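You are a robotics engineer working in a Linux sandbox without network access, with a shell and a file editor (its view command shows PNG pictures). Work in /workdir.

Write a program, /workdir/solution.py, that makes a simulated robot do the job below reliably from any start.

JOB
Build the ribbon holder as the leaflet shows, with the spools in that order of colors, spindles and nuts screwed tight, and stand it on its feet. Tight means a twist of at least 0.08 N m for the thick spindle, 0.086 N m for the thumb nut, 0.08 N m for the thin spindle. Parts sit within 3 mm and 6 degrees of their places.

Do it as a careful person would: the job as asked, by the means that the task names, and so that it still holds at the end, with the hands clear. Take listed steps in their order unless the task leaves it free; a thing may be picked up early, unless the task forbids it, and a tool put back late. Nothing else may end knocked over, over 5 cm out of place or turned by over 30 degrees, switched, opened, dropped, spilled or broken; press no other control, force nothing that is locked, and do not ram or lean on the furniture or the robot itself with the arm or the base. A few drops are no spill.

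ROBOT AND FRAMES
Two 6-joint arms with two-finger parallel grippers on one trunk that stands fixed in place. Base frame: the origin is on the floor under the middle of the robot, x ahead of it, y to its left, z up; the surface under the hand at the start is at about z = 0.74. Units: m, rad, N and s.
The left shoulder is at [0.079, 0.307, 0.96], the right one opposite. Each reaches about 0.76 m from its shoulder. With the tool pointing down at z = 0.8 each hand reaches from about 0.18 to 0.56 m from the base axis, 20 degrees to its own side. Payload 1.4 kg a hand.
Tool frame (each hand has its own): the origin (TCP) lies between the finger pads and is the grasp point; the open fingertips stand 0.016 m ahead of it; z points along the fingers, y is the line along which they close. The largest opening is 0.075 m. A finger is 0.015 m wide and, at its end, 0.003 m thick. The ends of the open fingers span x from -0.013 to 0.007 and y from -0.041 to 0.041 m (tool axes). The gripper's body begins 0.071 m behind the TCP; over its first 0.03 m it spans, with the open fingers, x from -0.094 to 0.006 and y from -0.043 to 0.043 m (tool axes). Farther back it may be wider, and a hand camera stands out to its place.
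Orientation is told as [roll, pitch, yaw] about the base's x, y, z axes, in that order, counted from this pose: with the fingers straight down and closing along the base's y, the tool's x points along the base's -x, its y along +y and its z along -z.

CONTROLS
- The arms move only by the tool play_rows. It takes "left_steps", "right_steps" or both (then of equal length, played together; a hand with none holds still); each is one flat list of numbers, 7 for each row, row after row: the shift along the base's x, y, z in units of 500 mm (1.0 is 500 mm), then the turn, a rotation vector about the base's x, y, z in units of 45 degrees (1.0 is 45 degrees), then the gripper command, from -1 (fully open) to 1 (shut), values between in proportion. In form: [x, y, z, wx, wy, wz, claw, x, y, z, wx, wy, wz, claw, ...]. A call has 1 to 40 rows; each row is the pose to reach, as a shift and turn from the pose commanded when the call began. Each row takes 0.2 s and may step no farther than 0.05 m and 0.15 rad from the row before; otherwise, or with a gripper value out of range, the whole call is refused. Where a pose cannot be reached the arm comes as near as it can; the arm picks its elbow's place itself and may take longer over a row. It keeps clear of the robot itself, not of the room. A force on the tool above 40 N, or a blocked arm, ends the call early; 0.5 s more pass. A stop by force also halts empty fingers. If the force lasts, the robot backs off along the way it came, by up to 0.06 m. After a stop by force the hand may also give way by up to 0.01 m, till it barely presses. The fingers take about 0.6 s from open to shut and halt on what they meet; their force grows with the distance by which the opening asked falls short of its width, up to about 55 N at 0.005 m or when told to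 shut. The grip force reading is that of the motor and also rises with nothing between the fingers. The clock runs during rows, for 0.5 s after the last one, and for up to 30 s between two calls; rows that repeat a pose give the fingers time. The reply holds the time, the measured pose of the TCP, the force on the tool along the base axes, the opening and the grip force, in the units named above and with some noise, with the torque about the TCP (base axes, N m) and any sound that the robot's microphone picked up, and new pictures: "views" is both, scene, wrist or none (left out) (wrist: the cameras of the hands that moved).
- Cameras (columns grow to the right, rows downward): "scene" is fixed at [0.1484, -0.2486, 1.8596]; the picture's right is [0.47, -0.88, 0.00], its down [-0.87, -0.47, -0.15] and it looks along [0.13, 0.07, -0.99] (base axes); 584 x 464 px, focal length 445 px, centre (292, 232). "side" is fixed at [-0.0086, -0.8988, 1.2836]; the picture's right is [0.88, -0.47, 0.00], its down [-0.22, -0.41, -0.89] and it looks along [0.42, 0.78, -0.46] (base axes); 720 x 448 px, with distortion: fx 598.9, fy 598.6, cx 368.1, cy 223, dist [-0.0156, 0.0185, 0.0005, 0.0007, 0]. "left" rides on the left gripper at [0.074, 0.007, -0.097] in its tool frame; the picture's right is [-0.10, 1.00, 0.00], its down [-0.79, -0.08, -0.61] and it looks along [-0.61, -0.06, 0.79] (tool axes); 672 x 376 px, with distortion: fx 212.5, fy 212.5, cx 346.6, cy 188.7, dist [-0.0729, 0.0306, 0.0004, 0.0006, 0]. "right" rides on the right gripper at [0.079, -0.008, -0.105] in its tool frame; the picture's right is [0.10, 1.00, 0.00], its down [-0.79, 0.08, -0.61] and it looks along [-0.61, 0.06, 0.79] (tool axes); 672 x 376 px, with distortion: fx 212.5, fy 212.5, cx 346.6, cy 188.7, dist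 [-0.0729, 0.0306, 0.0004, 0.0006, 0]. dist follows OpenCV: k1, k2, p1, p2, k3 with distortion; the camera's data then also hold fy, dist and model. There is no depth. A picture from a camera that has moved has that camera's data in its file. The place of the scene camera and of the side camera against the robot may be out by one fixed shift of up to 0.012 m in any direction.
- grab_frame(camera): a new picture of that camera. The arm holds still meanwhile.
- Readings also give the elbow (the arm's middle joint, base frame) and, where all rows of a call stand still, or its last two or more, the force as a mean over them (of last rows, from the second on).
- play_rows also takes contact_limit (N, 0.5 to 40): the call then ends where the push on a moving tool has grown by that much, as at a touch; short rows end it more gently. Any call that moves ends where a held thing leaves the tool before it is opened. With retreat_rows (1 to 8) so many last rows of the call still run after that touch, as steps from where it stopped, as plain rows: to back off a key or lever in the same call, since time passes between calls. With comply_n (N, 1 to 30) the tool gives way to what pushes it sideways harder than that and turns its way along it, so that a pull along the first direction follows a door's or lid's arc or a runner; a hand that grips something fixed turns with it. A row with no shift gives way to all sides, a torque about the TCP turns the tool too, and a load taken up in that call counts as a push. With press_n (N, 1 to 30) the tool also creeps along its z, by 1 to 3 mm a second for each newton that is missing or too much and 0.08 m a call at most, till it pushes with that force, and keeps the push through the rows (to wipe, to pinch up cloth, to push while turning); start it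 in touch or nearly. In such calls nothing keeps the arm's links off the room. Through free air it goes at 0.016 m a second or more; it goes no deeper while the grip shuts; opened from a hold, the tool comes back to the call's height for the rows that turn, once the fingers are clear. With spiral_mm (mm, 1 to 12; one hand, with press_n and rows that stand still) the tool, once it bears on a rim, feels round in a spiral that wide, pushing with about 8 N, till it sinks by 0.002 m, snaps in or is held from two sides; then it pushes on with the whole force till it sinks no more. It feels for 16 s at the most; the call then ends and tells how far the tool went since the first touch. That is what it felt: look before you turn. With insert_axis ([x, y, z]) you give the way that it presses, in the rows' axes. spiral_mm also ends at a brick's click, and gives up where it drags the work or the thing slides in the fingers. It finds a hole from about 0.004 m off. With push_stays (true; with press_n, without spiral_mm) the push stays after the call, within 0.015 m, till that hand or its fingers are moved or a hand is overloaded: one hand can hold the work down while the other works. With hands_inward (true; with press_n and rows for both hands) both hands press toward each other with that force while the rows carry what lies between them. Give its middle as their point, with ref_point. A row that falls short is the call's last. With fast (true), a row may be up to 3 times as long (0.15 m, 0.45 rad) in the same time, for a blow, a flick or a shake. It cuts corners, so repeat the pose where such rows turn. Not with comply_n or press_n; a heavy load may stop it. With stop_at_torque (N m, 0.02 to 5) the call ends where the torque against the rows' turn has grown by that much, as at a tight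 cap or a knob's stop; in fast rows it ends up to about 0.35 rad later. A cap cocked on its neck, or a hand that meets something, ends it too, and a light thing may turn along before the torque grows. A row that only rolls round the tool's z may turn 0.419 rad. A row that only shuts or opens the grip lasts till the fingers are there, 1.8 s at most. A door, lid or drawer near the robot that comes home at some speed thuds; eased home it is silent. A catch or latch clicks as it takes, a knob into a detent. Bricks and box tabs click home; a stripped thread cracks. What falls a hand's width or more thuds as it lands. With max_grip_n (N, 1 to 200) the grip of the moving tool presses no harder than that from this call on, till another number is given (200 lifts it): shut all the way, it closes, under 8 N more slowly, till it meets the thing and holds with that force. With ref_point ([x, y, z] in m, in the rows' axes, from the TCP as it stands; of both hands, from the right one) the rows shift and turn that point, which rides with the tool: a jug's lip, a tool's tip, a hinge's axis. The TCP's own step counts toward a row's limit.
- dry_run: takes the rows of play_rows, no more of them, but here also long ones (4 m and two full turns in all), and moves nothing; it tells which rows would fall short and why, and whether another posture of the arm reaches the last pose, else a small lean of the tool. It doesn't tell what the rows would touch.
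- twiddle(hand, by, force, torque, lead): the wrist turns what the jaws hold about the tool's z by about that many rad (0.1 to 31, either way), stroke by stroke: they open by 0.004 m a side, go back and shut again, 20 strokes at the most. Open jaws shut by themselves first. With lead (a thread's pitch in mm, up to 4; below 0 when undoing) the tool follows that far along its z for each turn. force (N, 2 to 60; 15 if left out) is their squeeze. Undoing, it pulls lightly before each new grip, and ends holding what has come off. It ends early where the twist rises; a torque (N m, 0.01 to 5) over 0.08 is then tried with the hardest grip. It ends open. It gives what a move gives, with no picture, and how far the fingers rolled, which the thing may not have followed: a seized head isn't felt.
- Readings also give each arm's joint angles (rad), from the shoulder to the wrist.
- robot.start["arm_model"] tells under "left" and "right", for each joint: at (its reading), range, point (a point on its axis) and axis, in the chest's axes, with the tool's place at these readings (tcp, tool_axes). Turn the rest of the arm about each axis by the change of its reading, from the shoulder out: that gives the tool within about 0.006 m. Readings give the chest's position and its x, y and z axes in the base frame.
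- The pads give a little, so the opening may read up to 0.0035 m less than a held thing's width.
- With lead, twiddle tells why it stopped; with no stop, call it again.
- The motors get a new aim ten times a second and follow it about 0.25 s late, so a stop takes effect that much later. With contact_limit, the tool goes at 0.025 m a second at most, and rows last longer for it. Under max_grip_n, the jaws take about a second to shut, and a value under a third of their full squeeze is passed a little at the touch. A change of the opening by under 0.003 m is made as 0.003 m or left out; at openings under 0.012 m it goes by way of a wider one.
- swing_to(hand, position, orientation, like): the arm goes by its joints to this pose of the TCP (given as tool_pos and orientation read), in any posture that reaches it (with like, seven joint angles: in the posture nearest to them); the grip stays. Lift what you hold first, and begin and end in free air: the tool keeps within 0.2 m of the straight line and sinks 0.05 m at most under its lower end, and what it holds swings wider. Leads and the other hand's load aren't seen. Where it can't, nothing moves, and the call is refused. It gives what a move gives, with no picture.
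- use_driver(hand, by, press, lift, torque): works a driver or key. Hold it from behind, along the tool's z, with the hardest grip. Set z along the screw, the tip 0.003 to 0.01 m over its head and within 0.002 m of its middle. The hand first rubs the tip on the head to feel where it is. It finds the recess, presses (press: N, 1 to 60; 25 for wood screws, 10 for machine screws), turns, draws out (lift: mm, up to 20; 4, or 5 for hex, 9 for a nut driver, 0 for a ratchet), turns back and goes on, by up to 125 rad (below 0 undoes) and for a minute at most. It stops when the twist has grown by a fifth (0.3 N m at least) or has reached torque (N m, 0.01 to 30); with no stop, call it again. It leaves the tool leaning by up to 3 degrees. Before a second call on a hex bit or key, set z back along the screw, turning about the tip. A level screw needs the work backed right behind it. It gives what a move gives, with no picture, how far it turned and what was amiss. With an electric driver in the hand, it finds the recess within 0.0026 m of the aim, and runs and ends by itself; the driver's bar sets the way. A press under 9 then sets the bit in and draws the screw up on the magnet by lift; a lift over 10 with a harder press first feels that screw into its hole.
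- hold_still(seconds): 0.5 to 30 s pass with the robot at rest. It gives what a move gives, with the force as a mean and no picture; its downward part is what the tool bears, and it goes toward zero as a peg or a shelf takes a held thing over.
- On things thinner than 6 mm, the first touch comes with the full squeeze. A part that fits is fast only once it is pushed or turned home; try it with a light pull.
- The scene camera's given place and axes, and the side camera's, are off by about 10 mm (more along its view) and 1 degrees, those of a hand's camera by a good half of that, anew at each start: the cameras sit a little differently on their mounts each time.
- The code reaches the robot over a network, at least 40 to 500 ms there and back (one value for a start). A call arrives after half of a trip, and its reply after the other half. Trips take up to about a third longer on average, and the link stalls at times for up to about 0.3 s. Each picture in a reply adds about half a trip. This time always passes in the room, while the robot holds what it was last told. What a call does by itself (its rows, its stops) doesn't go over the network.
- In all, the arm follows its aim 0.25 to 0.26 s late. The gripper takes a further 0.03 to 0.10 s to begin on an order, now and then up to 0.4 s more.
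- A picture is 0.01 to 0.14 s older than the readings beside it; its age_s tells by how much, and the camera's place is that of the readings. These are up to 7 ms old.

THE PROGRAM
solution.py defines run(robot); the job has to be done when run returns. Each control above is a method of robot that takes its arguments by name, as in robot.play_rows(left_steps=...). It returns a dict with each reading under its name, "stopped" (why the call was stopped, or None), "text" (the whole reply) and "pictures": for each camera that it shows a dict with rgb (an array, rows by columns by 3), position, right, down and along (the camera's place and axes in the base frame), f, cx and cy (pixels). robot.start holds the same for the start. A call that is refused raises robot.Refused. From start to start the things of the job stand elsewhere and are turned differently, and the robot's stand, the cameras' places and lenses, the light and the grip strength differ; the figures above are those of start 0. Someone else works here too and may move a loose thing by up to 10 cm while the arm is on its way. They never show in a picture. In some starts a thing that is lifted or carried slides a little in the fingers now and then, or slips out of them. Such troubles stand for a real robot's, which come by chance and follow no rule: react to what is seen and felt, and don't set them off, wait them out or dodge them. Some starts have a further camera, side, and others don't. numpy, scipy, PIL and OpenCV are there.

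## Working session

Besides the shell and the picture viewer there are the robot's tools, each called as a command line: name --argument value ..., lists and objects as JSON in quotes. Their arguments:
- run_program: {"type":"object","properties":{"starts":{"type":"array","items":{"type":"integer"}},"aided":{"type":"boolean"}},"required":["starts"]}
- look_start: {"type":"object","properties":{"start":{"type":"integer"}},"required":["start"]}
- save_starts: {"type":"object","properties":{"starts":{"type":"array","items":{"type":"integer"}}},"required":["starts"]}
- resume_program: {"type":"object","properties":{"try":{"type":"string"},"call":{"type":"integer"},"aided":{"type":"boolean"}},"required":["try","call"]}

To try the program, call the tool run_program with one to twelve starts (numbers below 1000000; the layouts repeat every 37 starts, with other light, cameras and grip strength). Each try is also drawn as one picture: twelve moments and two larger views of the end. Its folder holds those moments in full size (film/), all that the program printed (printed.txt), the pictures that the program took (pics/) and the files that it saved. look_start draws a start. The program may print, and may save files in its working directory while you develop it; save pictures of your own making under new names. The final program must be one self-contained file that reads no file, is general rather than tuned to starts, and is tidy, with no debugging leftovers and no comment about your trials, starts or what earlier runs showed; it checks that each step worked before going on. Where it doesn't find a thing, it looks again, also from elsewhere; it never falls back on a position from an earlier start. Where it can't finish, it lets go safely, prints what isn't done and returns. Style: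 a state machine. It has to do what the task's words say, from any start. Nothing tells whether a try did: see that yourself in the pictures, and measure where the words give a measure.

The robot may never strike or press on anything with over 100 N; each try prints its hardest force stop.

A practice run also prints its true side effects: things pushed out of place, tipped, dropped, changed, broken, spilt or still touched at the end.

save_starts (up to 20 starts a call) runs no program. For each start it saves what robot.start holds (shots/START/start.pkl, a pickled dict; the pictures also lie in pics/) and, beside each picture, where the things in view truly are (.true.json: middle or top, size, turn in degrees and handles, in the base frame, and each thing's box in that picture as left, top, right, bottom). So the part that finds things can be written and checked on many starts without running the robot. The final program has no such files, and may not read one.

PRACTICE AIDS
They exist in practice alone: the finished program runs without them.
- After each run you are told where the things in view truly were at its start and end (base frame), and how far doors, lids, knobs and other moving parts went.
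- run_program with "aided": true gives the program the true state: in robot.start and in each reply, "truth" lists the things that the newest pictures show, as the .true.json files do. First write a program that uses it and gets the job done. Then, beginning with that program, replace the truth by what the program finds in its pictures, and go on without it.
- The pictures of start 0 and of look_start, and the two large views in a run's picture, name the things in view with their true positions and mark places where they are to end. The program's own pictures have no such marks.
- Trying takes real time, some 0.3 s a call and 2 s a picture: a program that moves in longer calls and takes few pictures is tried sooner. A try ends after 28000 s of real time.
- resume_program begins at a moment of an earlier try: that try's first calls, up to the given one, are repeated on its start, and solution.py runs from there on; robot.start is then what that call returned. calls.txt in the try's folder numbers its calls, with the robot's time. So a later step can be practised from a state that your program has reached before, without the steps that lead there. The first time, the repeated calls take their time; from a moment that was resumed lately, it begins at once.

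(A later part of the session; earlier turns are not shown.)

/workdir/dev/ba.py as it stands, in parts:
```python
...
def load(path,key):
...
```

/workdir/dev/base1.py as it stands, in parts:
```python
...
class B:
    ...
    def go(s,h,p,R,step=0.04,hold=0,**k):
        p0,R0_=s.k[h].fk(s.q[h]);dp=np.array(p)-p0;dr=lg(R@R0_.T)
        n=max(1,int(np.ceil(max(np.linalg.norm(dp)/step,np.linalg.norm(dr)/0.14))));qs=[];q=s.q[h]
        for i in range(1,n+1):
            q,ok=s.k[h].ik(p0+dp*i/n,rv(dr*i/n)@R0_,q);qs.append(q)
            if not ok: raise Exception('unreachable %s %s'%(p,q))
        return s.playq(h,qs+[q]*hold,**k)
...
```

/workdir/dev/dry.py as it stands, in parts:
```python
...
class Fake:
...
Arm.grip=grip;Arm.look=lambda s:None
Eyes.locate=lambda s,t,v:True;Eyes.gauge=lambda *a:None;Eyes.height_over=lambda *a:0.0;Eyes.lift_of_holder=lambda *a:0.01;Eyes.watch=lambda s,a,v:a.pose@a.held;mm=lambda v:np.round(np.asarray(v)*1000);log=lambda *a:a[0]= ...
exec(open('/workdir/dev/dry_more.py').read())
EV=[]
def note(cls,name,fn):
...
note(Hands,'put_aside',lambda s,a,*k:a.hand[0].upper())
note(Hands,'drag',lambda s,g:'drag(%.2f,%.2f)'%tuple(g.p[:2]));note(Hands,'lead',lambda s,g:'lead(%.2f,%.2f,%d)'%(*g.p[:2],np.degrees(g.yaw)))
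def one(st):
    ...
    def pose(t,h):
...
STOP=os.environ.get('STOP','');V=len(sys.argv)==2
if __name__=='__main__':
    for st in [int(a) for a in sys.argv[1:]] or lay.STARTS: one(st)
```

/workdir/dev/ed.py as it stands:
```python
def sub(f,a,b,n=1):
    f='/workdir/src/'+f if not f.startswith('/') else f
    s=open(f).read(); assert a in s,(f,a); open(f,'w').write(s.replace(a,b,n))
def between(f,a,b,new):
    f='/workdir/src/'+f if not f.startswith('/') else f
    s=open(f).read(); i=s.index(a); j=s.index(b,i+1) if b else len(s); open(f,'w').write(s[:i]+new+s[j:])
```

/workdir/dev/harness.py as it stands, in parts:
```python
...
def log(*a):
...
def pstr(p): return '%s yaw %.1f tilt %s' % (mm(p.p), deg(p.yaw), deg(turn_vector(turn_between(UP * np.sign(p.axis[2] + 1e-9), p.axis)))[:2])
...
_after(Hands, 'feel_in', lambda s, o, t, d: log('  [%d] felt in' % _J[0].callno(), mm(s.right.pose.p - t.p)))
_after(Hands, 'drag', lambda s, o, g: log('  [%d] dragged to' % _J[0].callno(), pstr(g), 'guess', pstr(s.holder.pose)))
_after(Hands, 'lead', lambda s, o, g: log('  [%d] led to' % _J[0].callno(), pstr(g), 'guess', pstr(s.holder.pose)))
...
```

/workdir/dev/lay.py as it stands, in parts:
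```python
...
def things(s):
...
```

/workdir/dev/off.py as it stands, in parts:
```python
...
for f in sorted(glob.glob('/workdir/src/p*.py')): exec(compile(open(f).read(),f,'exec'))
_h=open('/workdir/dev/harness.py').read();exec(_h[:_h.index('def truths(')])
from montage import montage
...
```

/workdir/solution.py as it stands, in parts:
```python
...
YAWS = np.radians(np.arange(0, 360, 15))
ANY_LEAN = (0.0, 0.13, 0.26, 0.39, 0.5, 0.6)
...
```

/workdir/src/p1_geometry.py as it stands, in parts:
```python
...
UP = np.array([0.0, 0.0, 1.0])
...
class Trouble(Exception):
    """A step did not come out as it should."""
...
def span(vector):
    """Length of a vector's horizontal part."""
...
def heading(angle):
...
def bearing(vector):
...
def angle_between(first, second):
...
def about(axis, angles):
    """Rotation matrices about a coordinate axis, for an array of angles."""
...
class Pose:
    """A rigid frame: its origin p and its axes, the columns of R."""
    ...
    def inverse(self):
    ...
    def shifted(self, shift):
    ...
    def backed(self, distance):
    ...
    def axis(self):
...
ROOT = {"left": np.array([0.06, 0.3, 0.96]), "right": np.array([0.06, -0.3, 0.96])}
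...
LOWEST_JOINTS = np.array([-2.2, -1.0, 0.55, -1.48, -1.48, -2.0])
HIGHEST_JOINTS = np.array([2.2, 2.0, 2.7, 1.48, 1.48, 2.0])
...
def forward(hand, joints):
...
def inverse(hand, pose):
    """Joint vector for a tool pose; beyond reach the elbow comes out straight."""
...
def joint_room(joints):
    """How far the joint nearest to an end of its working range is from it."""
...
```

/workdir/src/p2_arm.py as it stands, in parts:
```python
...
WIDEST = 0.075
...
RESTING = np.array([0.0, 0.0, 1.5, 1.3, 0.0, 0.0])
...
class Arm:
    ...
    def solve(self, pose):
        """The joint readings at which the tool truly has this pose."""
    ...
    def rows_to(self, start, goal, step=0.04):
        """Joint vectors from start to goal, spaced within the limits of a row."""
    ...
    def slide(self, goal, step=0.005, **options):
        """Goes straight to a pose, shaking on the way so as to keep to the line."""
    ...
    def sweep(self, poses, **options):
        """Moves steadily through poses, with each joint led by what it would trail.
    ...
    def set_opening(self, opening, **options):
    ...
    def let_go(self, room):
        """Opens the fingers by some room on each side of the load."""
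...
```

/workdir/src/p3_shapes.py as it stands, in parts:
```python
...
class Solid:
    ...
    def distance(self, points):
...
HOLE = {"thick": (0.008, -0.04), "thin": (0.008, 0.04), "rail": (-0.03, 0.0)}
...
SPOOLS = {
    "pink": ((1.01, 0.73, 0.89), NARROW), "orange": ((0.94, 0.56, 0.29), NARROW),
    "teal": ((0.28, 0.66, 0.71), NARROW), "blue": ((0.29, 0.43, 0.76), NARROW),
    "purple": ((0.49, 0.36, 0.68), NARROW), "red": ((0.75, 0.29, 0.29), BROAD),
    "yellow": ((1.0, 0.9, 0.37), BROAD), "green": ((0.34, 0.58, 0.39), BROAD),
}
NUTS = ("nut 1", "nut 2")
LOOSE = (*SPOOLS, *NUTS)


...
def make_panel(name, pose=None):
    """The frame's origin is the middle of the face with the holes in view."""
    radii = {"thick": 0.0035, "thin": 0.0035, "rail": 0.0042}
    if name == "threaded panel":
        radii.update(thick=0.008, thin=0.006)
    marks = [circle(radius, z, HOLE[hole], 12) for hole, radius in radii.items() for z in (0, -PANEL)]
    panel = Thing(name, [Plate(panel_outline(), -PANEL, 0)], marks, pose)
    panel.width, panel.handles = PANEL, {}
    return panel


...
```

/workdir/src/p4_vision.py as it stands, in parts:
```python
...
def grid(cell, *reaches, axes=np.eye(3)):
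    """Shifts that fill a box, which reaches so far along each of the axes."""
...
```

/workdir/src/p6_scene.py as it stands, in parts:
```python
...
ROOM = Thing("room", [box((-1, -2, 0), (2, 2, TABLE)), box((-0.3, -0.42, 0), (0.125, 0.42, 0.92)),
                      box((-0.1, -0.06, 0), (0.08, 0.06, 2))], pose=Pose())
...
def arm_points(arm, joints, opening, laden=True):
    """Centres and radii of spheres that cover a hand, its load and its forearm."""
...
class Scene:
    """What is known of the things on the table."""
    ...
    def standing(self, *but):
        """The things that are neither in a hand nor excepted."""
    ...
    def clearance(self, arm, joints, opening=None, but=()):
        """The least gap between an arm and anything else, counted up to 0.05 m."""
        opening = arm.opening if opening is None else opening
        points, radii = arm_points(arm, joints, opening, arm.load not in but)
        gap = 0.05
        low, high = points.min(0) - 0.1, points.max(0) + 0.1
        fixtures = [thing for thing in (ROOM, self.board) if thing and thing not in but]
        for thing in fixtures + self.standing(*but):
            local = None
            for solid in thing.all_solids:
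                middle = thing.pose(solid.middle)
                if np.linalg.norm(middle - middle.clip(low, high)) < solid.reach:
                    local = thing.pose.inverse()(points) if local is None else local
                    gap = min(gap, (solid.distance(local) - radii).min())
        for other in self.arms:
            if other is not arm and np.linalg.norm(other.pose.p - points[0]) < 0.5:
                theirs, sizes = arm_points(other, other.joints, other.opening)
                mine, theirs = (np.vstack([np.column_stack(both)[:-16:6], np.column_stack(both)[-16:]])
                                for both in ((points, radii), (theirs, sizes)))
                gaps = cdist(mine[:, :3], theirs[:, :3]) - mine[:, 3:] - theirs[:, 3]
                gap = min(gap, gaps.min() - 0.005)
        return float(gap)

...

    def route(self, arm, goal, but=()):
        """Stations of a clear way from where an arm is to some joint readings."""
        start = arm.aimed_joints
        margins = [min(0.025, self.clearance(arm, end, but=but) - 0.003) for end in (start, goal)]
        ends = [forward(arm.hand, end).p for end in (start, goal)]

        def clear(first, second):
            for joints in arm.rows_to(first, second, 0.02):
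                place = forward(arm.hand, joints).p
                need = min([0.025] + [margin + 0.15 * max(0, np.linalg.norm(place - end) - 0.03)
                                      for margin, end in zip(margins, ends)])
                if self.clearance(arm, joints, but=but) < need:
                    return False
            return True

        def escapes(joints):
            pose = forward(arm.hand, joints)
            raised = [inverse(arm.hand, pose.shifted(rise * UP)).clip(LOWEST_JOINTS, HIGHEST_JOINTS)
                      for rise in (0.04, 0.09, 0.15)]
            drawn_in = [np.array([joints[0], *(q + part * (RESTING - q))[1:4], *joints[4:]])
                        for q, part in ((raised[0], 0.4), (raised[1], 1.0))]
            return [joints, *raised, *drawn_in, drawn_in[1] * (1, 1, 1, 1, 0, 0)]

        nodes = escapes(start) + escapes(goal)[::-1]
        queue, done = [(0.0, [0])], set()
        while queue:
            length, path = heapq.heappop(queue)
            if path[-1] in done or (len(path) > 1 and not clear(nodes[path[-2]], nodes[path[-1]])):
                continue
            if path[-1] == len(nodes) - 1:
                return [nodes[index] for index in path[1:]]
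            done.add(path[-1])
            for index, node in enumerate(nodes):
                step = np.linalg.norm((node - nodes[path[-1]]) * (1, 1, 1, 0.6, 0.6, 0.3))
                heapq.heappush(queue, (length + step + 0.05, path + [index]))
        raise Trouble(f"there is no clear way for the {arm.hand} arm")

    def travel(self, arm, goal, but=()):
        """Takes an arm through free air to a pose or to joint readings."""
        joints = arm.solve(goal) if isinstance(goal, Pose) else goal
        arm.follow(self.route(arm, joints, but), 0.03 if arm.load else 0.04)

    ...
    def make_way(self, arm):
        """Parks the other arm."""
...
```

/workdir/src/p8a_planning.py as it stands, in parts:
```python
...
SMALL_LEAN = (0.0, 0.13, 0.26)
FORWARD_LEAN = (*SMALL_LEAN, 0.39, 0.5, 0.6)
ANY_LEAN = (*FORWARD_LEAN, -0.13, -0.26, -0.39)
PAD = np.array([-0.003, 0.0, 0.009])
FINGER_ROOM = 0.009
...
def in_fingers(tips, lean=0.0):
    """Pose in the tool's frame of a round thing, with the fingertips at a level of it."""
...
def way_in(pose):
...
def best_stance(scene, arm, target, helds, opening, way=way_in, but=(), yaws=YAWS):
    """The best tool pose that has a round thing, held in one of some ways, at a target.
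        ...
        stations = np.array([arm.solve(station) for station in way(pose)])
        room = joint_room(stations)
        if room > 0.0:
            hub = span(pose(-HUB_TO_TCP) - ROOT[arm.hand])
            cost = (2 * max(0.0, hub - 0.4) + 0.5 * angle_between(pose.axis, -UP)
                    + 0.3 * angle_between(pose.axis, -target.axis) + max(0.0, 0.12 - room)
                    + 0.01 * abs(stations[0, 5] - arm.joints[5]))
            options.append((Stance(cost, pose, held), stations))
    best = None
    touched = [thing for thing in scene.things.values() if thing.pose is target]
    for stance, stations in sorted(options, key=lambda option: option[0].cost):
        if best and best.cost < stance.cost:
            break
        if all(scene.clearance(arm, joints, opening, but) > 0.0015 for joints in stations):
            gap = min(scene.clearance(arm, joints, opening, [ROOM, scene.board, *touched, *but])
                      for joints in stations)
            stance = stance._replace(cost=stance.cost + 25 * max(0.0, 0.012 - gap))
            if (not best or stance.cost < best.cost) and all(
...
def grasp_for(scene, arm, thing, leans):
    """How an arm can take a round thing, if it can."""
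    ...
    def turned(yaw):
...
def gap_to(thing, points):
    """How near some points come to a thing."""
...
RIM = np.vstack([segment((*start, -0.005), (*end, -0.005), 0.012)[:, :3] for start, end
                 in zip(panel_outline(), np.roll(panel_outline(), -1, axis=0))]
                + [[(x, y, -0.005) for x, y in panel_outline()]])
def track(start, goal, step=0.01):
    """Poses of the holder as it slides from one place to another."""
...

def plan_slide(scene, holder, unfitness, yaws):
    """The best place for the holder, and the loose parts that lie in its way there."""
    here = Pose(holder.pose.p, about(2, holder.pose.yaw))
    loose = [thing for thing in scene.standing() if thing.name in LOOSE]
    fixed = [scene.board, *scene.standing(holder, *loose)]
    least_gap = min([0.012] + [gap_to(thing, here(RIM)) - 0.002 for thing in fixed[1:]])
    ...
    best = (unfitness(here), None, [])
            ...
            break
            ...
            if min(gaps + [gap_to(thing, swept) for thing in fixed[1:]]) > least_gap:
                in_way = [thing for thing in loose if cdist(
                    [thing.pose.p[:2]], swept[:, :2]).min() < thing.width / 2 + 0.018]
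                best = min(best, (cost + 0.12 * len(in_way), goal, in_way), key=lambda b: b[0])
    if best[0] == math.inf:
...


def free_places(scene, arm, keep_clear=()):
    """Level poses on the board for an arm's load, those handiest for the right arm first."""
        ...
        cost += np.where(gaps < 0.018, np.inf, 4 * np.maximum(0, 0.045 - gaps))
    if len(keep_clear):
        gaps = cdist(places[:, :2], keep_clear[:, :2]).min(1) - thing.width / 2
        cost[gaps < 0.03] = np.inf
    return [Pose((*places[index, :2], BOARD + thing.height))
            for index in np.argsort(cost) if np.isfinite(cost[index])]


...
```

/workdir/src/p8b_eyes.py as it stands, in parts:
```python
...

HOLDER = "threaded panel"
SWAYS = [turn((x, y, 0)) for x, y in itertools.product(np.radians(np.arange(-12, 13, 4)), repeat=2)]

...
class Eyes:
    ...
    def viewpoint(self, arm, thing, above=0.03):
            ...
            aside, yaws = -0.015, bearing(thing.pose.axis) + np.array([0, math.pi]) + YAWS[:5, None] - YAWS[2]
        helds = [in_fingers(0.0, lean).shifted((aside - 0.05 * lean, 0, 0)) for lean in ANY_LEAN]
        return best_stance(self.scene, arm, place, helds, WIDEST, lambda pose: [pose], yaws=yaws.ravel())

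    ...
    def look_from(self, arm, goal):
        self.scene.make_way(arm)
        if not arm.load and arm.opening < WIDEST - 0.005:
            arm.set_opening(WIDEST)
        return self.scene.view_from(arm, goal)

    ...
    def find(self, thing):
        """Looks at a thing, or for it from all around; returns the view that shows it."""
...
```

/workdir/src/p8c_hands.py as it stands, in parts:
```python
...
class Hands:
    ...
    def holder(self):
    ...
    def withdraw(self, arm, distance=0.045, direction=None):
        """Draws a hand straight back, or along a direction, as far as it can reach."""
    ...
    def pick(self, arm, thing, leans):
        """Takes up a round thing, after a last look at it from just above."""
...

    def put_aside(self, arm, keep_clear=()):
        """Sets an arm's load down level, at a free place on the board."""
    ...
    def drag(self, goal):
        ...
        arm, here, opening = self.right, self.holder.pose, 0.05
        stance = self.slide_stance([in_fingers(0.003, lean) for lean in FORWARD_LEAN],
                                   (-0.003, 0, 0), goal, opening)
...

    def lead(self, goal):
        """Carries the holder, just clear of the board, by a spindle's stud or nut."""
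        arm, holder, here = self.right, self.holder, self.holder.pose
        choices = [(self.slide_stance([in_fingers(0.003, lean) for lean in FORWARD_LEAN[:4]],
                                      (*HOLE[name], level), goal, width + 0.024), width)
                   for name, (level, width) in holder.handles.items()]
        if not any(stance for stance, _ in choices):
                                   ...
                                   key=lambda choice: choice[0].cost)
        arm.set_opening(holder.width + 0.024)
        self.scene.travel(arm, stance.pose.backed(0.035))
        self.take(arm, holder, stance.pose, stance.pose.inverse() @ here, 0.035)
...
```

```bash
cd /workdir/dev; cat > /tmp/e.py <<'EOF'
import sys; sys.path.insert(0,'/workdir/dev')
from ed import *
sub('p6_scene.py','if other is not arm and np.linalg.norm(other.pose.p - points[0]) < 0.5:','if other not in (arm, *but) and np.linalg.norm(other.pose.p - points[0]) < 0.5:')
sub('p8a_planning.py','''    best = None
    touched''','''    best, but = None, [*but, *scene.arms]
    touched''')
EOF
python3 /tmp/e.py
cat > dry_more.py <<'EOF'
_route=Scene.route
def route(s,arm,goal,but=()):
    try: return _route(s,arm,goal,but)
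    except Trouble:
        st=arm.aimed_joints
        EV.append('\n   ROUTE %s %s %s c%.3f -> %s %s c%.3f load %s\n'%(arm.hand,st,forward(arm.hand,st).p,s.clearance(arm,st,but=but),goal,forward(arm.hand,goal).p,s.clearance(arm,goal,but=but),arm.load and arm.load.name));raise
Scene.route=route
EOF
cat > dryall.sh <<'EOF'
#!/bin/bash
cd /workdir/dev
(python3 dry.py 0 1 2 3 4 5 6 7 8 9 10 11 12 13 14 15 16 17 > /tmp/d1.txt 2>&1 &  python3 dry.py 19 20 21 22 23 24 25 26 27 28 29 30 31 32 33 34 35 36 55 > /tmp/d2.txt 2>&1; wait); cat /tmp/d1.txt /tmp/d2.txt
EOF
chmod +x dryall.sh; sed -i 's/log=lambda \*a:a\[0\]=="vantage" and EV.append("V%s"%a\[2\])/log=lambda *a:0/' dry.py; ./dryall.sh | cut -c1-210
```

```text
0 t 856 calls 343 pics 53 cpu 18 room -0.00  drag(0.40,-0.19) LLLL lead(0.52,-0.08,-107)  
   ROUTE right [-0.092  1.056  1.896 -1.36  -1.328  1.57 ] [ 0.5   -0.168  0.859] c0.021 -> [ 0.168  0.809  0.954  1.348 -0.243  1.77 ] [ 0.518 -0.139  0.93 ] c0.021 load None
  FAIL check_part ['plain panel'] Trouble('there is no clear way for the right arm')
1 t 439 calls 177 pics 29 cpu 7 room -0.00 R drag(0.40,-0.19) LLL FAIL take_part ['orange'] Trouble("the right hand can't get at the orange")
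2 t 1344 calls 519 pics 81 cpu 31 room -0.02 R drag(0.35,-0.11) LLLLLLLL lead(0.48,0.01,-98)  lead(0.38,-0.13,-98)  lead(0.49,0.01,-97)  
3 t 1116 calls 445 pics 67 cpu 26 room -0.00  drag(0.35,-0.05) LLLLLLL lead(0.42,0.10,-83)  lead(0.39,-0.08,-82)  FAIL take_part ['nut 2'] Trouble('neither hand can get at the nut 2')
4 t 1112 calls 450 pics 68 cpu 27 room -0.00 R drag(0.36,-0.10) LLLLLL lead(0.47,0.02,-93)  lead(0.32,-0.05,-93)  FAIL take_part ['nut 2'] Trouble('neither hand can get at the nut 2')
5 t 707 calls 309 pics 44 cpu 19 room 0.00 R drag(0.32,-0.07) LRLLL 
   ROUTE right [ 1.131  0.79   1.423  0.897 -0.005 -1.735] [0.292 0.093 0.807] c0.024 -> [ 0.427  0.394  1.565  1.151 -0.005  0.982] [ 0.367 -0.119  0.926] c0.009 load red
  FAIL slip_on ['red'] Trouble('there is no clear way for the right arm')
6 t 953 calls 443 pics 57 cpu 27 room -0.01 R drag(0.33,-0.09) LRLLLL lead(0.41,0.11,-83)  
   ROUTE right [ 0.376  1.083  1.757 -1.314 -1.306  1.592] [0.423 0.028 0.872] c0.022 -> [ 0.632  0.821  0.895  1.28  -0.244  1.987] [0.428 0.068 0.943] c0.023 load None
  FAIL check_part ['plain panel'] Trouble('there is no clear way for the right arm')
7 t 312 calls 137 pics 24 cpu 4 room 0.07  drag(0.35,-0.09)  FAIL take_part ['orange'] Trouble('neither hand can get at the orange')
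8 t 485 calls 186 pics 31 cpu 11 room -0.00 R drag(0.39,-0.07) LL FAIL take_part ['teal'] Trouble('neither hand can get at the teal')
9 t 1266 calls 505 pics 78 cpu 30 room -0.02  drag(0.35,-0.11) RLLLLLL lead(0.49,-0.02,-98)  lead(0.38,-0.14,-98)  lead(0.49,-0.02,-98)  
10 t 786 calls 304 pics 49 cpu 15 room -0.00 RRR drag(0.39,-0.16) LLL FAIL take_part ['green'] Trouble('neither hand can get at the green')
11 t 781 calls 314 pics 50 cpu 14 room -0.05 LRL lead(0.51,-0.04,-104)  
   ROUTE right [ 0.017  1.074  1.876 -1.361 -1.332  1.574] [ 0.485 -0.121  0.856] c0.020 -> [ 0.277  0.795  0.986  1.309 -0.28   1.871] [ 0.503 -0.084  0.931] c0.021 load None
  FAIL check_part ['plain panel'] Trouble('there is no clear way for the right arm')
12 t 1152 calls 447 pics 69 cpu 24 room -0.03  drag(0.36,-0.13) LRLLLLLL lead(0.50,-0.01,-99)  lead(0.38,-0.13,-98)  
   ROUTE right [ 0.556  1.274  0.639  1.174  0.253 -1.831] [ 0.568 -0.082  0.788] c0.023 -> [-0.055  0.64   1.808  0.65  -0.255  1.761] [ 0.462 -0.238  0.798] c0.032 load nut 2
  FAIL take_part ['nut 2'] Trouble('there is no clear way for the right arm')
13 t 1364 calls 544 pics 80 cpu 36 room -0.03  drag(0.32,-0.06) LLLLLLL lead(0.45,0.05,-91)  lead(0.36,-0.09,-91) RL lead(0.45,0.05,-91)  
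14 t 489 calls 197 pics 32 cpu 8 room 0.05  drag(0.38,-0.09) LL FAIL take_part ['blue'] Trouble('neither hand can get at the blue')
15 t 717 calls 304 pics 43 cpu 17 room 0.07  drag(0.33,-0.08) LLLLLL 
   ROUTE right [ 1.127  0.745  1.465  0.884 -0.015 -1.774] [0.291 0.091 0.816] c0.027 -> [ 0.423  0.37   1.575  1.146 -0.015  0.946] [ 0.365 -0.121  0.932] c0.009 load red
  FAIL slip_on ['red'] Trouble('there is no clear way for the right arm')
16 t 610 calls 275 pics 40 cpu 14 room -0.00  drag(0.33,-0.08) LLL 
   ROUTE right [ 1.119  0.805  1.423  0.966 -0.004 -1.732] [0.289 0.073 0.8  ] c0.024 -> [ 0.369  0.4    1.589  1.203 -0.003  0.956] [ 0.358 -0.146  0.92 ] c0.009 load red
  FAIL slip_on ['red'] Trouble('there is no clear way for the right arm')
17 t 915 calls 373 pics 55 cpu 24 room 0.00  drag(0.33,-0.09) LLRLLL lead(0.48,0.00,-95)  
   ROUTE right [ 0.146  1.116  1.816 -1.344 -1.308  1.554] [ 0.472 -0.066  0.847] c0.015 -> [ 0.416  0.75   1.112  1.2   -0.194  1.965] [ 0.476 -0.037  0.913] c0.023 load None
  FAIL check_part ['plain panel'] Trouble('there is no clear way for the right arm')
19 t 1321 calls 518 pics 80 cpu 34 room -0.02 R drag(0.38,-0.16) LLLLLLL lead(0.53,-0.09,-107)  lead(0.41,-0.21,-106)  lead(0.53,-0.09,-106)  
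20 t 673 calls 310 pics 43 cpu 16 room 0.07 R drag(0.34,-0.09) LRLL 
   ROUTE right [ 1.113  0.789  1.463  0.909  0.001 -1.789] [0.293 0.076 0.798] c0.028 -> [0.348 0.427 1.556 1.177 0.001 0.903] [ 0.374 -0.15   0.917] c0.009 load red
  FAIL slip_on ['red'] Trouble('there is no clear way for the right arm')
21 t 1347 calls 532 pics 81 cpu 40 room -0.01 R drag(0.36,-0.12) LLLLLLL lead(0.45,0.06,-90)  lead(0.34,-0.09,-89) R lead(0.45,0.06,-90)  
22 t 871 calls 494 pics 52 cpu 25 room -0.00  drag(0.35,-0.09) LRLLLLL FAIL place_holder ['plain panel'] Trouble('there is no place on the board at which the holder can be worked on')
23 t 1016 calls 393 pics 60 cpu 24 room 0.00 R drag(0.37,-0.08) LLLLLL lead(0.51,-0.01,-99)  lead(0.42,-0.11,-99)  FAIL take_part ['nut 1'] Trouble('neither hand can get at the nut 1')
24 t 999 calls 479 pics 60 cpu 24 room -0.04  drag(0.26,-0.03) LLRLLLLL lead(0.38,0.11,-82)  lead(0.29,-0.04,-81)  FAIL take_part ['nut 1'] Trouble('neither hand can get at the nut 1')
25 t 501 calls 200 pics 34 cpu 8 room 0.07 RR drag(0.39,-0.18) L FAIL take_part ['blue'] Trouble('neither hand can get at the blue')
26 t 957 calls 385 pics 57 cpu 24 room -0.03 RR drag(0.40,-0.15) LLLLL lead(0.46,0.04,-92)  
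   ROUTE right [ 0.221  1.103  1.782 -1.354 -1.317  1.557] [ 0.46  -0.034  0.859] c0.021 -> [ 0.471  0.939  0.722  1.387 -0.255  1.772] [0.478 0.007 0.931] c0.021 load None
  FAIL check_part ['plain panel'] Trouble('there is no clear way for the right arm')
27 t 538 calls 239 pics 36 cpu 10 room -0.03 LL FAIL take_part ['red'] Trouble('neither hand can get at the red')
28 t 902 calls 362 pics 56 cpu 18 room -0.01 RR drag(0.36,-0.13) LRLL lead(0.49,0.01,-98)  
   ROUTE right [ 0.137  1.123  1.793 -1.319 -1.317  1.577] [ 0.477 -0.069  0.847] c0.022 -> [ 0.396  0.833  0.966  1.265 -0.259  1.986] [ 0.492 -0.031  0.918] c0.023 load None
  FAIL check_part ['plain panel'] Trouble('there is no clear way for the right arm')
29 t 612 calls 244 pics 40 cpu 10 room 0.04 R drag(0.37,-0.13) LL FAIL take_part ['red'] Trouble('neither hand can get at the red')
30 t 1272 calls 515 pics 78 cpu 30 room -0.03  drag(0.40,-0.18) LLLLLLL lead(0.49,-0.00,-97)  lead(0.36,-0.11,-96)  lead(0.49,-0.00,-96)  
31 t 1303 calls 544 pics 80 cpu 36 room 0.00 LR drag(0.29,-0.04) LLLLLL lead(0.39,0.11,-83)  lead(0.35,-0.07,-82)  lead(0.39,0.11,-82)  
32 t 333 calls 161 pics 25 cpu 5 room -0.00  FAIL take_part ['teal'] Trouble('neither hand can get at the teal')
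33 t 1307 calls 503 pics 79 cpu 33 room -0.06  drag(0.42,-0.21) LLLLLLL lead(0.55,-0.15,-114)  lead(0.42,-0.24,-113) R lead(0.55,-0.15,-113)  
34 t 1215 calls 479 pics 77 cpu 26 room -0.04  drag(0.43,-0.24) LLLRL lead(0.53,-0.08,-108)  lead(0.38,-0.15,-108) R lead(0.53,-0.08,-107)  
35 t 577 calls 233 pics 40 cpu 8 room 0.06 R drag(0.43,-0.25) LL FAIL take_part ['red'] Trouble('neither hand can get at the red')
36 t 1426 calls 545 pics 83 cpu 42 room -0.00 RR drag(0.33,-0.08) LLLLLLLL lead(0.45,0.06,-90)  lead(0.37,-0.08,-89) R lead(0.45,0.06,-89)  
55 t 942 calls 404 pics 56 cpu 34 room 0.03  drag(0.29,-0.05) LLLLLLL lead(0.41,0.12,-85)  
   ROUTE right [ 0.378  1.127  1.753 -1.324 -1.267  1.517] [0.426 0.03  0.851] c0.023 -> [ 0.627  0.925  0.793  1.291 -0.249  1.945] [0.44  0.075 0.921] c0.022 load None
  FAIL check_part ['plain panel'] Trouble('there is no clear way for the right arm')
```

```bash
cd /workdir/dev; cat > /tmp/g.py <<'EOF'
import sys; sys.path.insert(0,'/workdir/dev'); sys.argv=['x']+sys.argv[1:]
src=open('/workdir/dev/dry.py').read().replace("if __name__=='__main__'","if 0");exec(src)
V=False
for st in map(int,sys.argv[1:]):
    job=one(st);th=job.part;sc=job.scene
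    print('  ',th.name,th.pose.p,'tilt %.0f'%np.degrees(angle_between(th.pose.axis,UP)),'radius',[round(span(th.pose.p-ROOT[h]),3) for h in ROOT],'near',[(o.name,round(gap_to(o,th.pose.p[None]-0.005*UP)-th.width/2,3)) for o in sc.standing(th) if gap_to(o,th.pose.p[None]-0.005*UP)<0.075])
    for arm in job.arms:
        n=0;cl=-1;al=0
        for lean in ANY_LEAN:
            for yaw in YAWS:
                pose=th.pose@Pose(R=about(2,yaw))@in_fingers(th.tips,lean).inverse();S=np.array([arm.solve(p) for p in way_in(pose)])
                if joint_room(S)>0:
                    n+=1;c=min(sc.clearance(arm,j,min(WIDEST,th.width+0.018),job.arms) for j in S);cl=max(cl,c)
                    if c>0.0015: al+=1
        print('     ',arm.hand,'reachable',n,'best clearance %.4f'%cl,'clear',al)
EOF
python3 /tmp/g.py 7 8 10 14 25 27 29 32 35 1 > /tmp/g1.txt & python3 /tmp/g.py 3 4 23 24 > /tmp/g2.txt; wait; cat /tmp/g1.txt /tmp/g2.txt | grep -v "^[0-9]* t "
```

```text
   orange [0.192 0.378 0.766] tilt 16 radius [0.154, 0.691] near []
      left reachable 16 best clearance -0.0040 clear 0
      right reachable 0 best clearance -1.0000 clear 0
   teal [0.701 0.114 0.769] tilt 0 radius [0.667, 0.763] near [('green', np.float64(0.038))]
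      left reachable 0 best clearance -1.0000 clear 0
      right reachable 0 best clearance -1.0000 clear 0
   green [ 0.649 -0.009  0.781] tilt 0 radius [0.665, 0.657] near []
      left reachable 0 best clearance -1.0000 clear 0
      right reachable 0 best clearance -1.0000 clear 0
   blue [0.662 0.07  0.769] tilt 0 radius [0.644, 0.707] near []
      left reachable 0 best clearance -1.0000 clear 0
      right reachable 0 best clearance -1.0000 clear 0
   blue [0.643 0.027 0.769] tilt 0 radius [0.644, 0.668] near [('purple', np.float64(0.039))]
      left reachable 0 best clearance -1.0000 clear 0
      right reachable 0 best clearance -1.0000 clear 0
   red [ 0.197 -0.127  0.78 ] tilt 17 radius [0.448, 0.221] near []
      left reachable 123 best clearance 0.0089 clear 1
      right reachable 69 best clearance -0.0013 clear 0
   red [0.657 0.01  0.781] tilt 0 radius [0.664, 0.673] near []
      left reachable 0 best clearance -1.0000 clear 0
      right reachable 0 best clearance -1.0000 clear 0
   teal [0.192 0.028 0.766] tilt 16 radius [0.302, 0.354] near []
      left reachable 129 best clearance -0.0046 clear 0
      right reachable 137 best clearance -0.0037 clear 0
   red [0.69  0.116 0.781] tilt 0 radius [0.656, 0.755] near []
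      left reachable 0 best clearance -1.0000 clear 0
      right reachable 0 best clearance -1.0000 clear 0
   orange [0.441 0.141 0.769] tilt 0 radius [0.413, 0.583] near [('yellow', np.float64(0.042)), ('blue', np.float64(0.044))]
      left reachable 121 best clearance 0.0060 clear 118
      right reachable 16 best clearance 0.0060 clear 16
   nut 2 [ 0.286 -0.237  0.757] tilt 42 radius [0.582, 0.234] near []
      left reachable 59 best clearance 0.0049 clear 2
      right reachable 7 best clearance -0.0024 clear 0
   nut 2 [ 0.23  -0.16   0.757] tilt 41 radius [0.491, 0.22] near [('threaded panel', np.float64(0.057))]
      left reachable 110 best clearance -0.0134 clear 0
      right reachable 17 best clearance -0.0458 clear 0
   nut 1 [ 0.504 -0.196  0.765] tilt 0 radius [0.666, 0.456] near [('threaded panel', np.float64(0.028))]
      left reachable 0 best clearance -1.0000 clear 0
      right reachable 115 best clearance -0.0002 clear 0
   nut 1 [ 0.191 -0.185  0.76 ] tilt 45 radius [0.502, 0.175] near []
      left reachable 100 best clearance -0.0525 clear 0
      right reachable 20 best clearance -0.0761 clear 0
```

```bash
cd /workdir/dev; cat > /tmp/g.py <<'EOF'
import sys; sys.path.insert(0,'/workdir/dev'); sys.argv=['x']+sys.argv[1:]
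src=open('/workdir/dev/dry.py').read().replace("if __name__=='__main__'","if 0");exec(src)
V=False
def worst(sc,arm,j):
    pts,rad=arm_points(arm,j,arm.opening)
    o=[]
    for t in [ROOM,sc.board]+sc.standing():
        for k,s in enumerate(t.all_solids):
            d=s.distance(t.pose.inverse()(pts))-rad;o.append((round(d.min(),3),t.name,k,int(d.argmin()-len(pts))))
    return min(o)
_r=Scene.route
def route(s,arm,goal,but=()):
    try: return _r(s,arm,goal,but)
    except Trouble:
        for j in (arm.aimed_joints,goal):
            pose=forward(arm.hand,j)
            for rise in (0,0.02,0.04,0.09,0.15):
                q=inverse(arm.hand,pose.shifted(rise*UP)).clip(LOWEST_JOINTS,HIGHEST_JOINTS);print('  ',rise,q,worst(s,arm,q))
            for part in (.2,.4,.7,1):
                r=np.array([j[0],*(q+part*(RESTING-q))[1:4],*j[4:]]);print('   in',part,forward(arm.hand,r).p,worst(s,arm,r))
        raise
Scene.route=route
for st in map(int,sys.argv[1:]): job=one(st)
EOF
python3 /tmp/g.py 16 > /tmp/g1.txt & python3 /tmp/g.py 11 > /tmp/g2.txt; wait; cat /tmp/g1.txt /tmp/g2.txt | sed 's/np.float64//' | cut -c1-200
```

```text
   0 [ 1.119  0.805  1.423  0.966 -0.004 -1.732] ((0.024), 'room', 2, -1)
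   0.02 [ 1.119  0.774  1.393  1.027 -0.004 -1.732] ((0.022), 'room', 2, -1)
   0.04 [ 1.119  0.748  1.357  1.09  -0.004 -1.732] ((0.02), 'room', 2, -1)
   0.09 [ 1.119  0.703  1.231  1.261 -0.004 -1.732] ((0.024), 'room', 2, -1)
   0.15 [ 1.119  0.702  0.994  1.48  -0.004 -1.732] ((0.024), 'room', 2, -1)
   in 0.2 [0.285 0.065 0.982] ((0.029), 'room', 2, -2)
   in 0.4 [0.278 0.05  1.011] ((0.025), 'room', 2, -2)
   in 0.7 [0.265 0.024 1.049] ((0.019), 'room', 2, -3)
   in 1 [ 0.25  -0.006  1.077] ((0.019), 'room', 2, -4)
   0 [ 0.369  0.4    1.589  1.203 -0.003  0.956] ((0.009), 'threaded panel', 2, -167)
   0.02 [ 0.369  0.389  1.524  1.279 -0.003  0.956] ((0.029), 'threaded panel', 2, -169)
   0.04 [ 0.369  0.384  1.452  1.356 -0.003  0.956] ((0.049), 'threaded panel', 2, -172)
   0.09 [ 0.369  0.4    1.229  1.48  -0.003  0.956] ((0.095), 'threaded panel', 2, -164)
   0.15 [ 0.369  0.506  0.82   1.48  -0.003  0.956] ((0.122), 'room', 2, -2)
   in 0.2 [ 0.426 -0.12   1.077] ((0.129), 'room', 2, -2)
   in 0.4 [ 0.406 -0.127  1.079] ((0.131), 'room', 2, -3)
   in 0.7 [ 0.375 -0.139  1.076] ((0.13), 'room', 2, -3)
   in 1 [ 0.342 -0.152  1.066] ((0.122), 'room', 2, -4)
16 t 610 calls 275 pics 40 cpu 14 room -0.00  drag(0.33,-0.08) LLL 
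   ROUTE right [ 1.119  0.805  1.423  0.966 -0.004 -1.732] [0.289 0.073 0.8  ] c0.024 -> [ 0.369  0.4    1.589  1.203 -0.003  0.956] [ 0.358 -0.146  0.92 ] c0.009 load red
  FAIL slip_on ['red'] Trouble('there is no clear way for the right arm')
   0 [ 0.017  1.074  1.876 -1.361 -1.332  1.574] ((0.02), 'board', 0, -6)
   0.02 [ 0.017  1.006  1.904 -1.321 -1.332  1.574] ((0.015), 'plain panel', 0, -676)
   0.04 [ 0.017  0.939  1.926 -1.276 -1.332  1.574] ((0.015), 'plain panel', 0, -676)
   0.09 [ 0.017  0.779  1.955 -1.146 -1.332  1.574] ((0.039), 'plain panel', 0, -434)
   0.15 [ 0.017  0.61   1.94  -0.961 -1.332  1.574] ((0.073), 'threaded panel', 4, -512)
   in 0.2 [ 0.487 -0.121  1.048] ((0.101), 'threaded panel', 4, -600)
   in 0.4 [ 0.473 -0.121  1.094] ((0.127), 'threaded panel', 4, -660)
   in 0.7 [ 0.423 -0.122  1.165] ((0.18), 'threaded panel', 2, -672)
   in 1 [ 0.341 -0.123  1.235] ((0.189), 'room', 2, -4)
   0 [ 0.277  0.795  0.986  1.309 -0.28   1.871] ((0.021), 'threaded panel', 4, -228)
   0.02 [ 0.277  0.804  0.891  1.395 -0.28   1.871] ((0.039), 'threaded panel', 4, -418)
   0.04 [ 0.277  0.826  0.771  1.48  -0.28   1.871] ((0.059), 'threaded panel', 2, -676)
   0.09 [ 0.277  1.001  0.55   1.48  -0.28   1.871] ((0.036), 'threaded panel', 4, -474)
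   0.15 [ 0.277  0.91   0.55   1.48  -0.28   1.871] ((0.076), 'threaded panel', 2, -676)
   in 0.2 [ 0.514 -0.081  1.029] ((0.11), 'threaded panel', 2, -676)
   in 0.4 [ 0.483 -0.09   1.057] ((0.138), 'threaded panel', 2, -676)
   in 0.7 [ 0.429 -0.105  1.086] ((0.137), 'room', 2, -3)
   in 1 [ 0.37  -0.122  1.096] ((0.138), 'room', 2, -4)
11 t 781 calls 314 pics 50 cpu 19 room -0.05 LRL lead(0.51,-0.04,-104)  
   ROUTE right [ 0.017  1.074  1.876 -1.361 -1.332  1.574] [ 0.485 -0.121  0.856] c0.020 -> [ 0.277  0.795  0.986  1.309 -0.28   1.871] [ 0.503 -0.084  0.931] c0.021 load None
  FAIL check_part ['plain panel'] Trouble('there is no clear way for the right arm')
```

```bash
cd /workdir/dev; cat > /tmp/e.py <<'EOF'
import sys; sys.path.insert(0,'/workdir/dev')
from ed import *
between('p6_scene.py','    def route(','    def travel(','''    def route(self, arm, goal, but=()):
        """Stations of a clear way from where an arm is to some joint readings."""
        start = arm.aimed_joints
        ends = [(forward(arm.hand, end).p, self.clearance(arm, end, but=but)) for end in (start, goal)]

        def risk(first, second):
            """By how much a leg's gaps are less than wanted; near the ends, less is wanted."""
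            shortfall = 0.0
            for joints in arm.rows_to(first, second, 0.02):
                place, gap = forward(arm.hand, joints).p, self.clearance(arm, joints, but=but)
                wanted = min(room - 0.003 + 0.15 * max(0, np.linalg.norm(place - end) - 0.03)
                             for end, room in ends)
                if gap < min(0.007, wanted):
                    return math.inf
                shortfall = max(shortfall, min(0.025, wanted) - gap)
            return shortfall

        def escapes(joints):
            pose = forward(arm.hand, joints)
            raised = [inverse(arm.hand, pose.backed(back).shifted(rise * UP)).clip(LOWEST_JOINTS, HIGHEST_JOINTS)
                      for back, rise in ((0, 0.04), (0, 0.09), (0, 0.15), (0.035, 0.02))]
            drawn_in = [np.array([joints[0], *(q + part * (RESTING - q))[1:4], *joints[4:]])
                        for q, part in ((raised[0], 0.4), (raised[1], 1.0))]
            return [joints, *raised, *drawn_in, drawn_in[1] * (1, 1, 1, 1, 0, 0)]

        nodes = escapes(start) + escapes(goal)[::-1]
        queue, done = [(0.0, [0], True)], set()
        while queue[0][0] < math.inf:
            cost, path, checked = heapq.heappop(queue)
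            if path[-1] in done:
                continue
            if not checked:
                heapq.heappush(queue, (cost + 150 * risk(nodes[path[-2]], nodes[path[-1]]), path, True))
            elif path[-1] == len(nodes) - 1:
                return [nodes[index] for index in path[1:]]
            else:
                done.add(path[-1])
                for index, node in enumerate(nodes):
                    step = np.linalg.norm((node - nodes[path[-1]]) * (1, 1, 1, 0.6, 0.6, 0.3))
                    heapq.heappush(queue, (cost + step + 0.05, path + [index], False))
        raise Trouble(f"there is no clear way for the {arm.hand} arm")

''')
sub('p8a_planning.py','''FORWARD_LEAN = (*SMALL_LEAN, 0.39, 0.5, 0.6)
ANY_LEAN = (*FORWARD_LEAN, -0.13, -0.26, -0.39)''','''FORWARD_LEAN = (*SMALL_LEAN, 0.39, 0.5, 0.6)
ANY_LEAN = (*FORWARD_LEAN, 0.75, 0.9, -0.13, -0.26, -0.39, -0.5, -0.6, -0.75, -0.9)''')
sub('p8a_planning.py','''                in_way = [thing for thing in loose if cdist(
                    [thing.pose.p[:2]], swept[:, :2]).min() < thing.width / 2 + 0.018]
''','''                in_way = [thing for thing in loose if crowds(thing.pose.p[None], thing, here, goal)[0]]
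''')
sub('p8a_planning.py','''def plan_slide(''','''def crowds(places, thing, start, goal):
    """At which places a loose part would be in the holder's way, or too near its goal to be taken."""
    swept = np.vstack([pose(RIM) for pose in track(start, goal, 0.02)])
    return ((cdist(places[:, :2], swept[:, :2]).min(1) < thing.width / 2 + 0.02)
            | (cdist(places[:, :2], goal(RIM)[:, :2]).min(1) < 0.058))


def plan_slide(''')
sub('p8a_planning.py','''    if len(keep_clear):
        gaps = cdist(places[:, :2], keep_clear[:, :2]).min(1) - thing.width / 2
        cost[gaps < 0.03] = np.inf
''','''    here = scene.things[HOLDER].pose
    for shift in 0.01 * grid(1, 1, 1):
        cost[crowds(places + shift, thing, here, holder_goal or here)] = np.inf
''')
sub('p8a_planning.py','def free_places(scene, arm, keep_clear=()):','def free_places(scene, arm, holder_goal=None):')
sub('p8b_eyes.py','HOLDER = "threaded panel"\n','')
sub('p3_shapes.py','NUTS = ("nut 1", "nut 2")\n','NUTS = ("nut 1", "nut 2")\nHOLDER = "threaded panel"\n')
sub('p3_shapes.py','if name == "threaded panel":','if name == HOLDER:')
sub('p8b_eyes.py','for lean in ANY_LEAN]','for lean in FORWARD_LEAN]')
between('p8c_hands.py','    def put_aside(','    def lead(','''    def put_aside(self, arm, holder_goal=None):
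        """Sets an arm's load down at a free place on the board, as nearly level as may be."""
        thing = arm.load
        opening = min(WIDEST, thing.width + 2 * FINGER_ROOM)
        places = free_places(self.scene, arm, holder_goal)
        for tilt in (0.0, 0.3 * np.sign(arm.held.axis[0])):
            held = arm.held.turned(about(1, tilt))
            rise = 0.001 + thing.width / 2 * abs(tilt) * (thing.name in SPOOLS)
            for place in places[:150]:
                stance = best_stance(self.scene, arm, place.shifted(rise * UP), [held], opening, but=[thing])
                if stance:
                    self.scene.travel(arm, stance.pose.backed(0.02).shifted(0.015 * UP))
                    arm.slide(stance.pose, 0.007, fading=6, free=False)
                    arm.let_go(FINGER_ROOM)
                    thing.pose = Pose((*thing.pose.p[:2], place.p[2]))
                    self.withdraw(arm)
                    return
        raise Trouble(f"there is no free place for the {thing.name}")

    def relocate(self, thing, holder_goal=None):
        """Moves a loose part to where it is out of the way and handy for the right arm."""
        grasps = {arm: grasp_for(self.scene, arm, thing, ANY_LEAN) for arm in self.scene.arms}
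        if not any(grasps.values()):
            self.rake(thing)
            return
        arm = min(filter(grasps.get, grasps), key=lambda arm: grasps[arm].cost + 0.3 * (arm is self.left))
        self.pick(arm, thing, ANY_LEAN)
        self.put_aside(arm, holder_goal)

    def rake(self, thing):
        """Draws a loose part that is out of reach nearer, with shut fingers laid on it."""
        self.eyes.find(thing)
        arm = min(self.scene.arms, key=lambda arm: span(thing.pose.p - ROOT[arm.hand]))
        away = thing.pose.p - ROOT[arm.hand]
        helds = [in_fingers(-0.003, lean).turned(about(2, roll), PAD)
                 for lean in (0.75, 0.9, 1.05) for roll in (-math.pi / 2, math.pi / 2)]
        others = self.scene.standing(thing)
        goals = [thing.pose.shifted(-max(0.03, span(away) - 0.59) / math.cos(aside) * heading(bearing(away) + aside))
                 for aside in (0, 0.3, -0.3, 0.6, -0.6)]
        goals.sort(key=lambda goal: -min([thing.width] + [
            gap_to(other, np.linspace(thing.pose.p, goal.p, 5) - 0.01 * UP) for other in others]))
        for goal in goals:
            stance = self.slide_stance(arm, thing, goal, helds, (0, 0, 0), 0.0)
            if stance:
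                self.drag(arm, thing, goal, stance, 0.0)
                return
        raise Trouble(f"neither hand can get at the {thing.name}")

    def fetch(self, thing, leans):
        """Takes a round part into the right hand, by way of nearer places if need be."""
        for _ in range(4):
            if thing.name in LOOSE and not grasp_for(self.scene, self.right, thing, leans):
                self.relocate(thing)
        self.pick(self.right, thing, leans)

    def arrange(self, unfitness, yaws=(0.0,)):
        """Brings the holder to a place on the board that suits the next step."""
        seen = False
        for _ in range(12):
            goal, in_way = plan_slide(self.scene, self.holder, unfitness, yaws)
            if goal is None:
                return
            if not seen:
                self.eyes.find(self.holder)
                seen = True
            elif in_way:
                for thing in in_way:
                    self.relocate(thing, goal)
                seen = False
            else:
                (self.lead if self.holder.handles else self.drag_panel)(goal)
                self.eyes.find(self.holder)
        raise Trouble("the holder won't go to its place")

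    def slide_stance(self, arm, thing, goal, helds, spot, opening):
        """The best stance at a spot of a thing that stays in reach all the way to a goal."""
        moves = [pose @ thing.pose.inverse() for pose in track(thing.pose, goal, 0.04)]

        def way(pose):
            return [move @ pose for move in moves] + [
                end.shifted(0.03 * UP) for end in (pose, moves[-1] @ pose)]

        return best_stance(self.scene, arm, thing.pose @ Pose(spot), helds, opening, way, [thing])

    def drag(self, arm, thing, goal, stance, opening):
        """Slides a thing along with the fingertips pressed on it."""
        here = thing.pose
        self.scene.make_way(arm)
        arm.set_opening(opening)
        self.scene.travel(arm, stance.pose.shifted(0.03 * UP))
        arm.slide(stance.pose.shifted(0.003 * UP), 0.008, fading=5)
        pressing = stance.pose.shifted(-0.021 * UP)
        arm.slide(pressing, 0.006, fading=2, free=False)
        stopped = arm.sweep([pose @ here.inverse() @ pressing for pose in track(here, goal)])
        thing.pose = here.shifted((arm.pose.p - stance.pose.p) * (1, 1, 0))
        arm.slide(arm.pose.shifted(0.004 * UP), 0.008, fading=2, free=False)
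        self.withdraw(arm, 0.035, UP)
        if stopped:
            raise Trouble(f"the {thing.name} didn't slide: {stopped}")

    def drag_panel(self, goal):
        helds, opening = [in_fingers(0.003, lean) for lean in FORWARD_LEAN], 0.05
        stance = self.slide_stance(self.right, self.holder, goal, helds, (-0.003, 0, 0), opening)
        if stance is None:
            raise Trouble("the holder is out of reach")
        self.drag(self.right, self.holder, goal, stance, opening)

''')
sub('p8c_hands.py','''        choices = [(self.slide_stance([in_fingers(0.003, lean) for lean in FORWARD_LEAN[:4]],
                                      (*HOLE[name], level), goal, width + 0.024), width)
''','''        helds = [in_fingers(0.003, lean) for lean in FORWARD_LEAN[:4]]
        choices = [(self.slide_stance(arm, holder, goal, helds, (*HOLE[name], level), width + 0.024), width)
''')
sub('p8c_hands.py','''        arm.set_opening(holder.width + 0.024)
''','''        self.scene.make_way(arm)
        arm.set_opening(holder.width + 0.024)
''')
sub('/workdir/dev/dry.py',"note(Hands,'drag',lambda s,g:'drag(%.2f,%.2f)'%tuple(g.p[:2]))","note(Hands,'drag',lambda s,a,t,g,*k:'drag-%s(%.2f,%.2f)'%(t.name[:3],*g.p[:2]))")
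sub('/workdir/dev/harness.py',"lambda s, o, g: log('  [%d] dragged to' % _J[0].callno(), pstr(g), 'guess', pstr(s.holder.pose))","lambda s, o, a, t, g, *k: log('  [%d] dragged' % _J[0].callno(), t.name, pstr(g), 'guess', pstr(t.pose))")
EOF
python3 /tmp/e.py; ./dryall.sh | cut -c1-250
```

```text
Still running in the background as job /tmp/bash_jobs.1000/328bafed8a43 (pid 5231).
```

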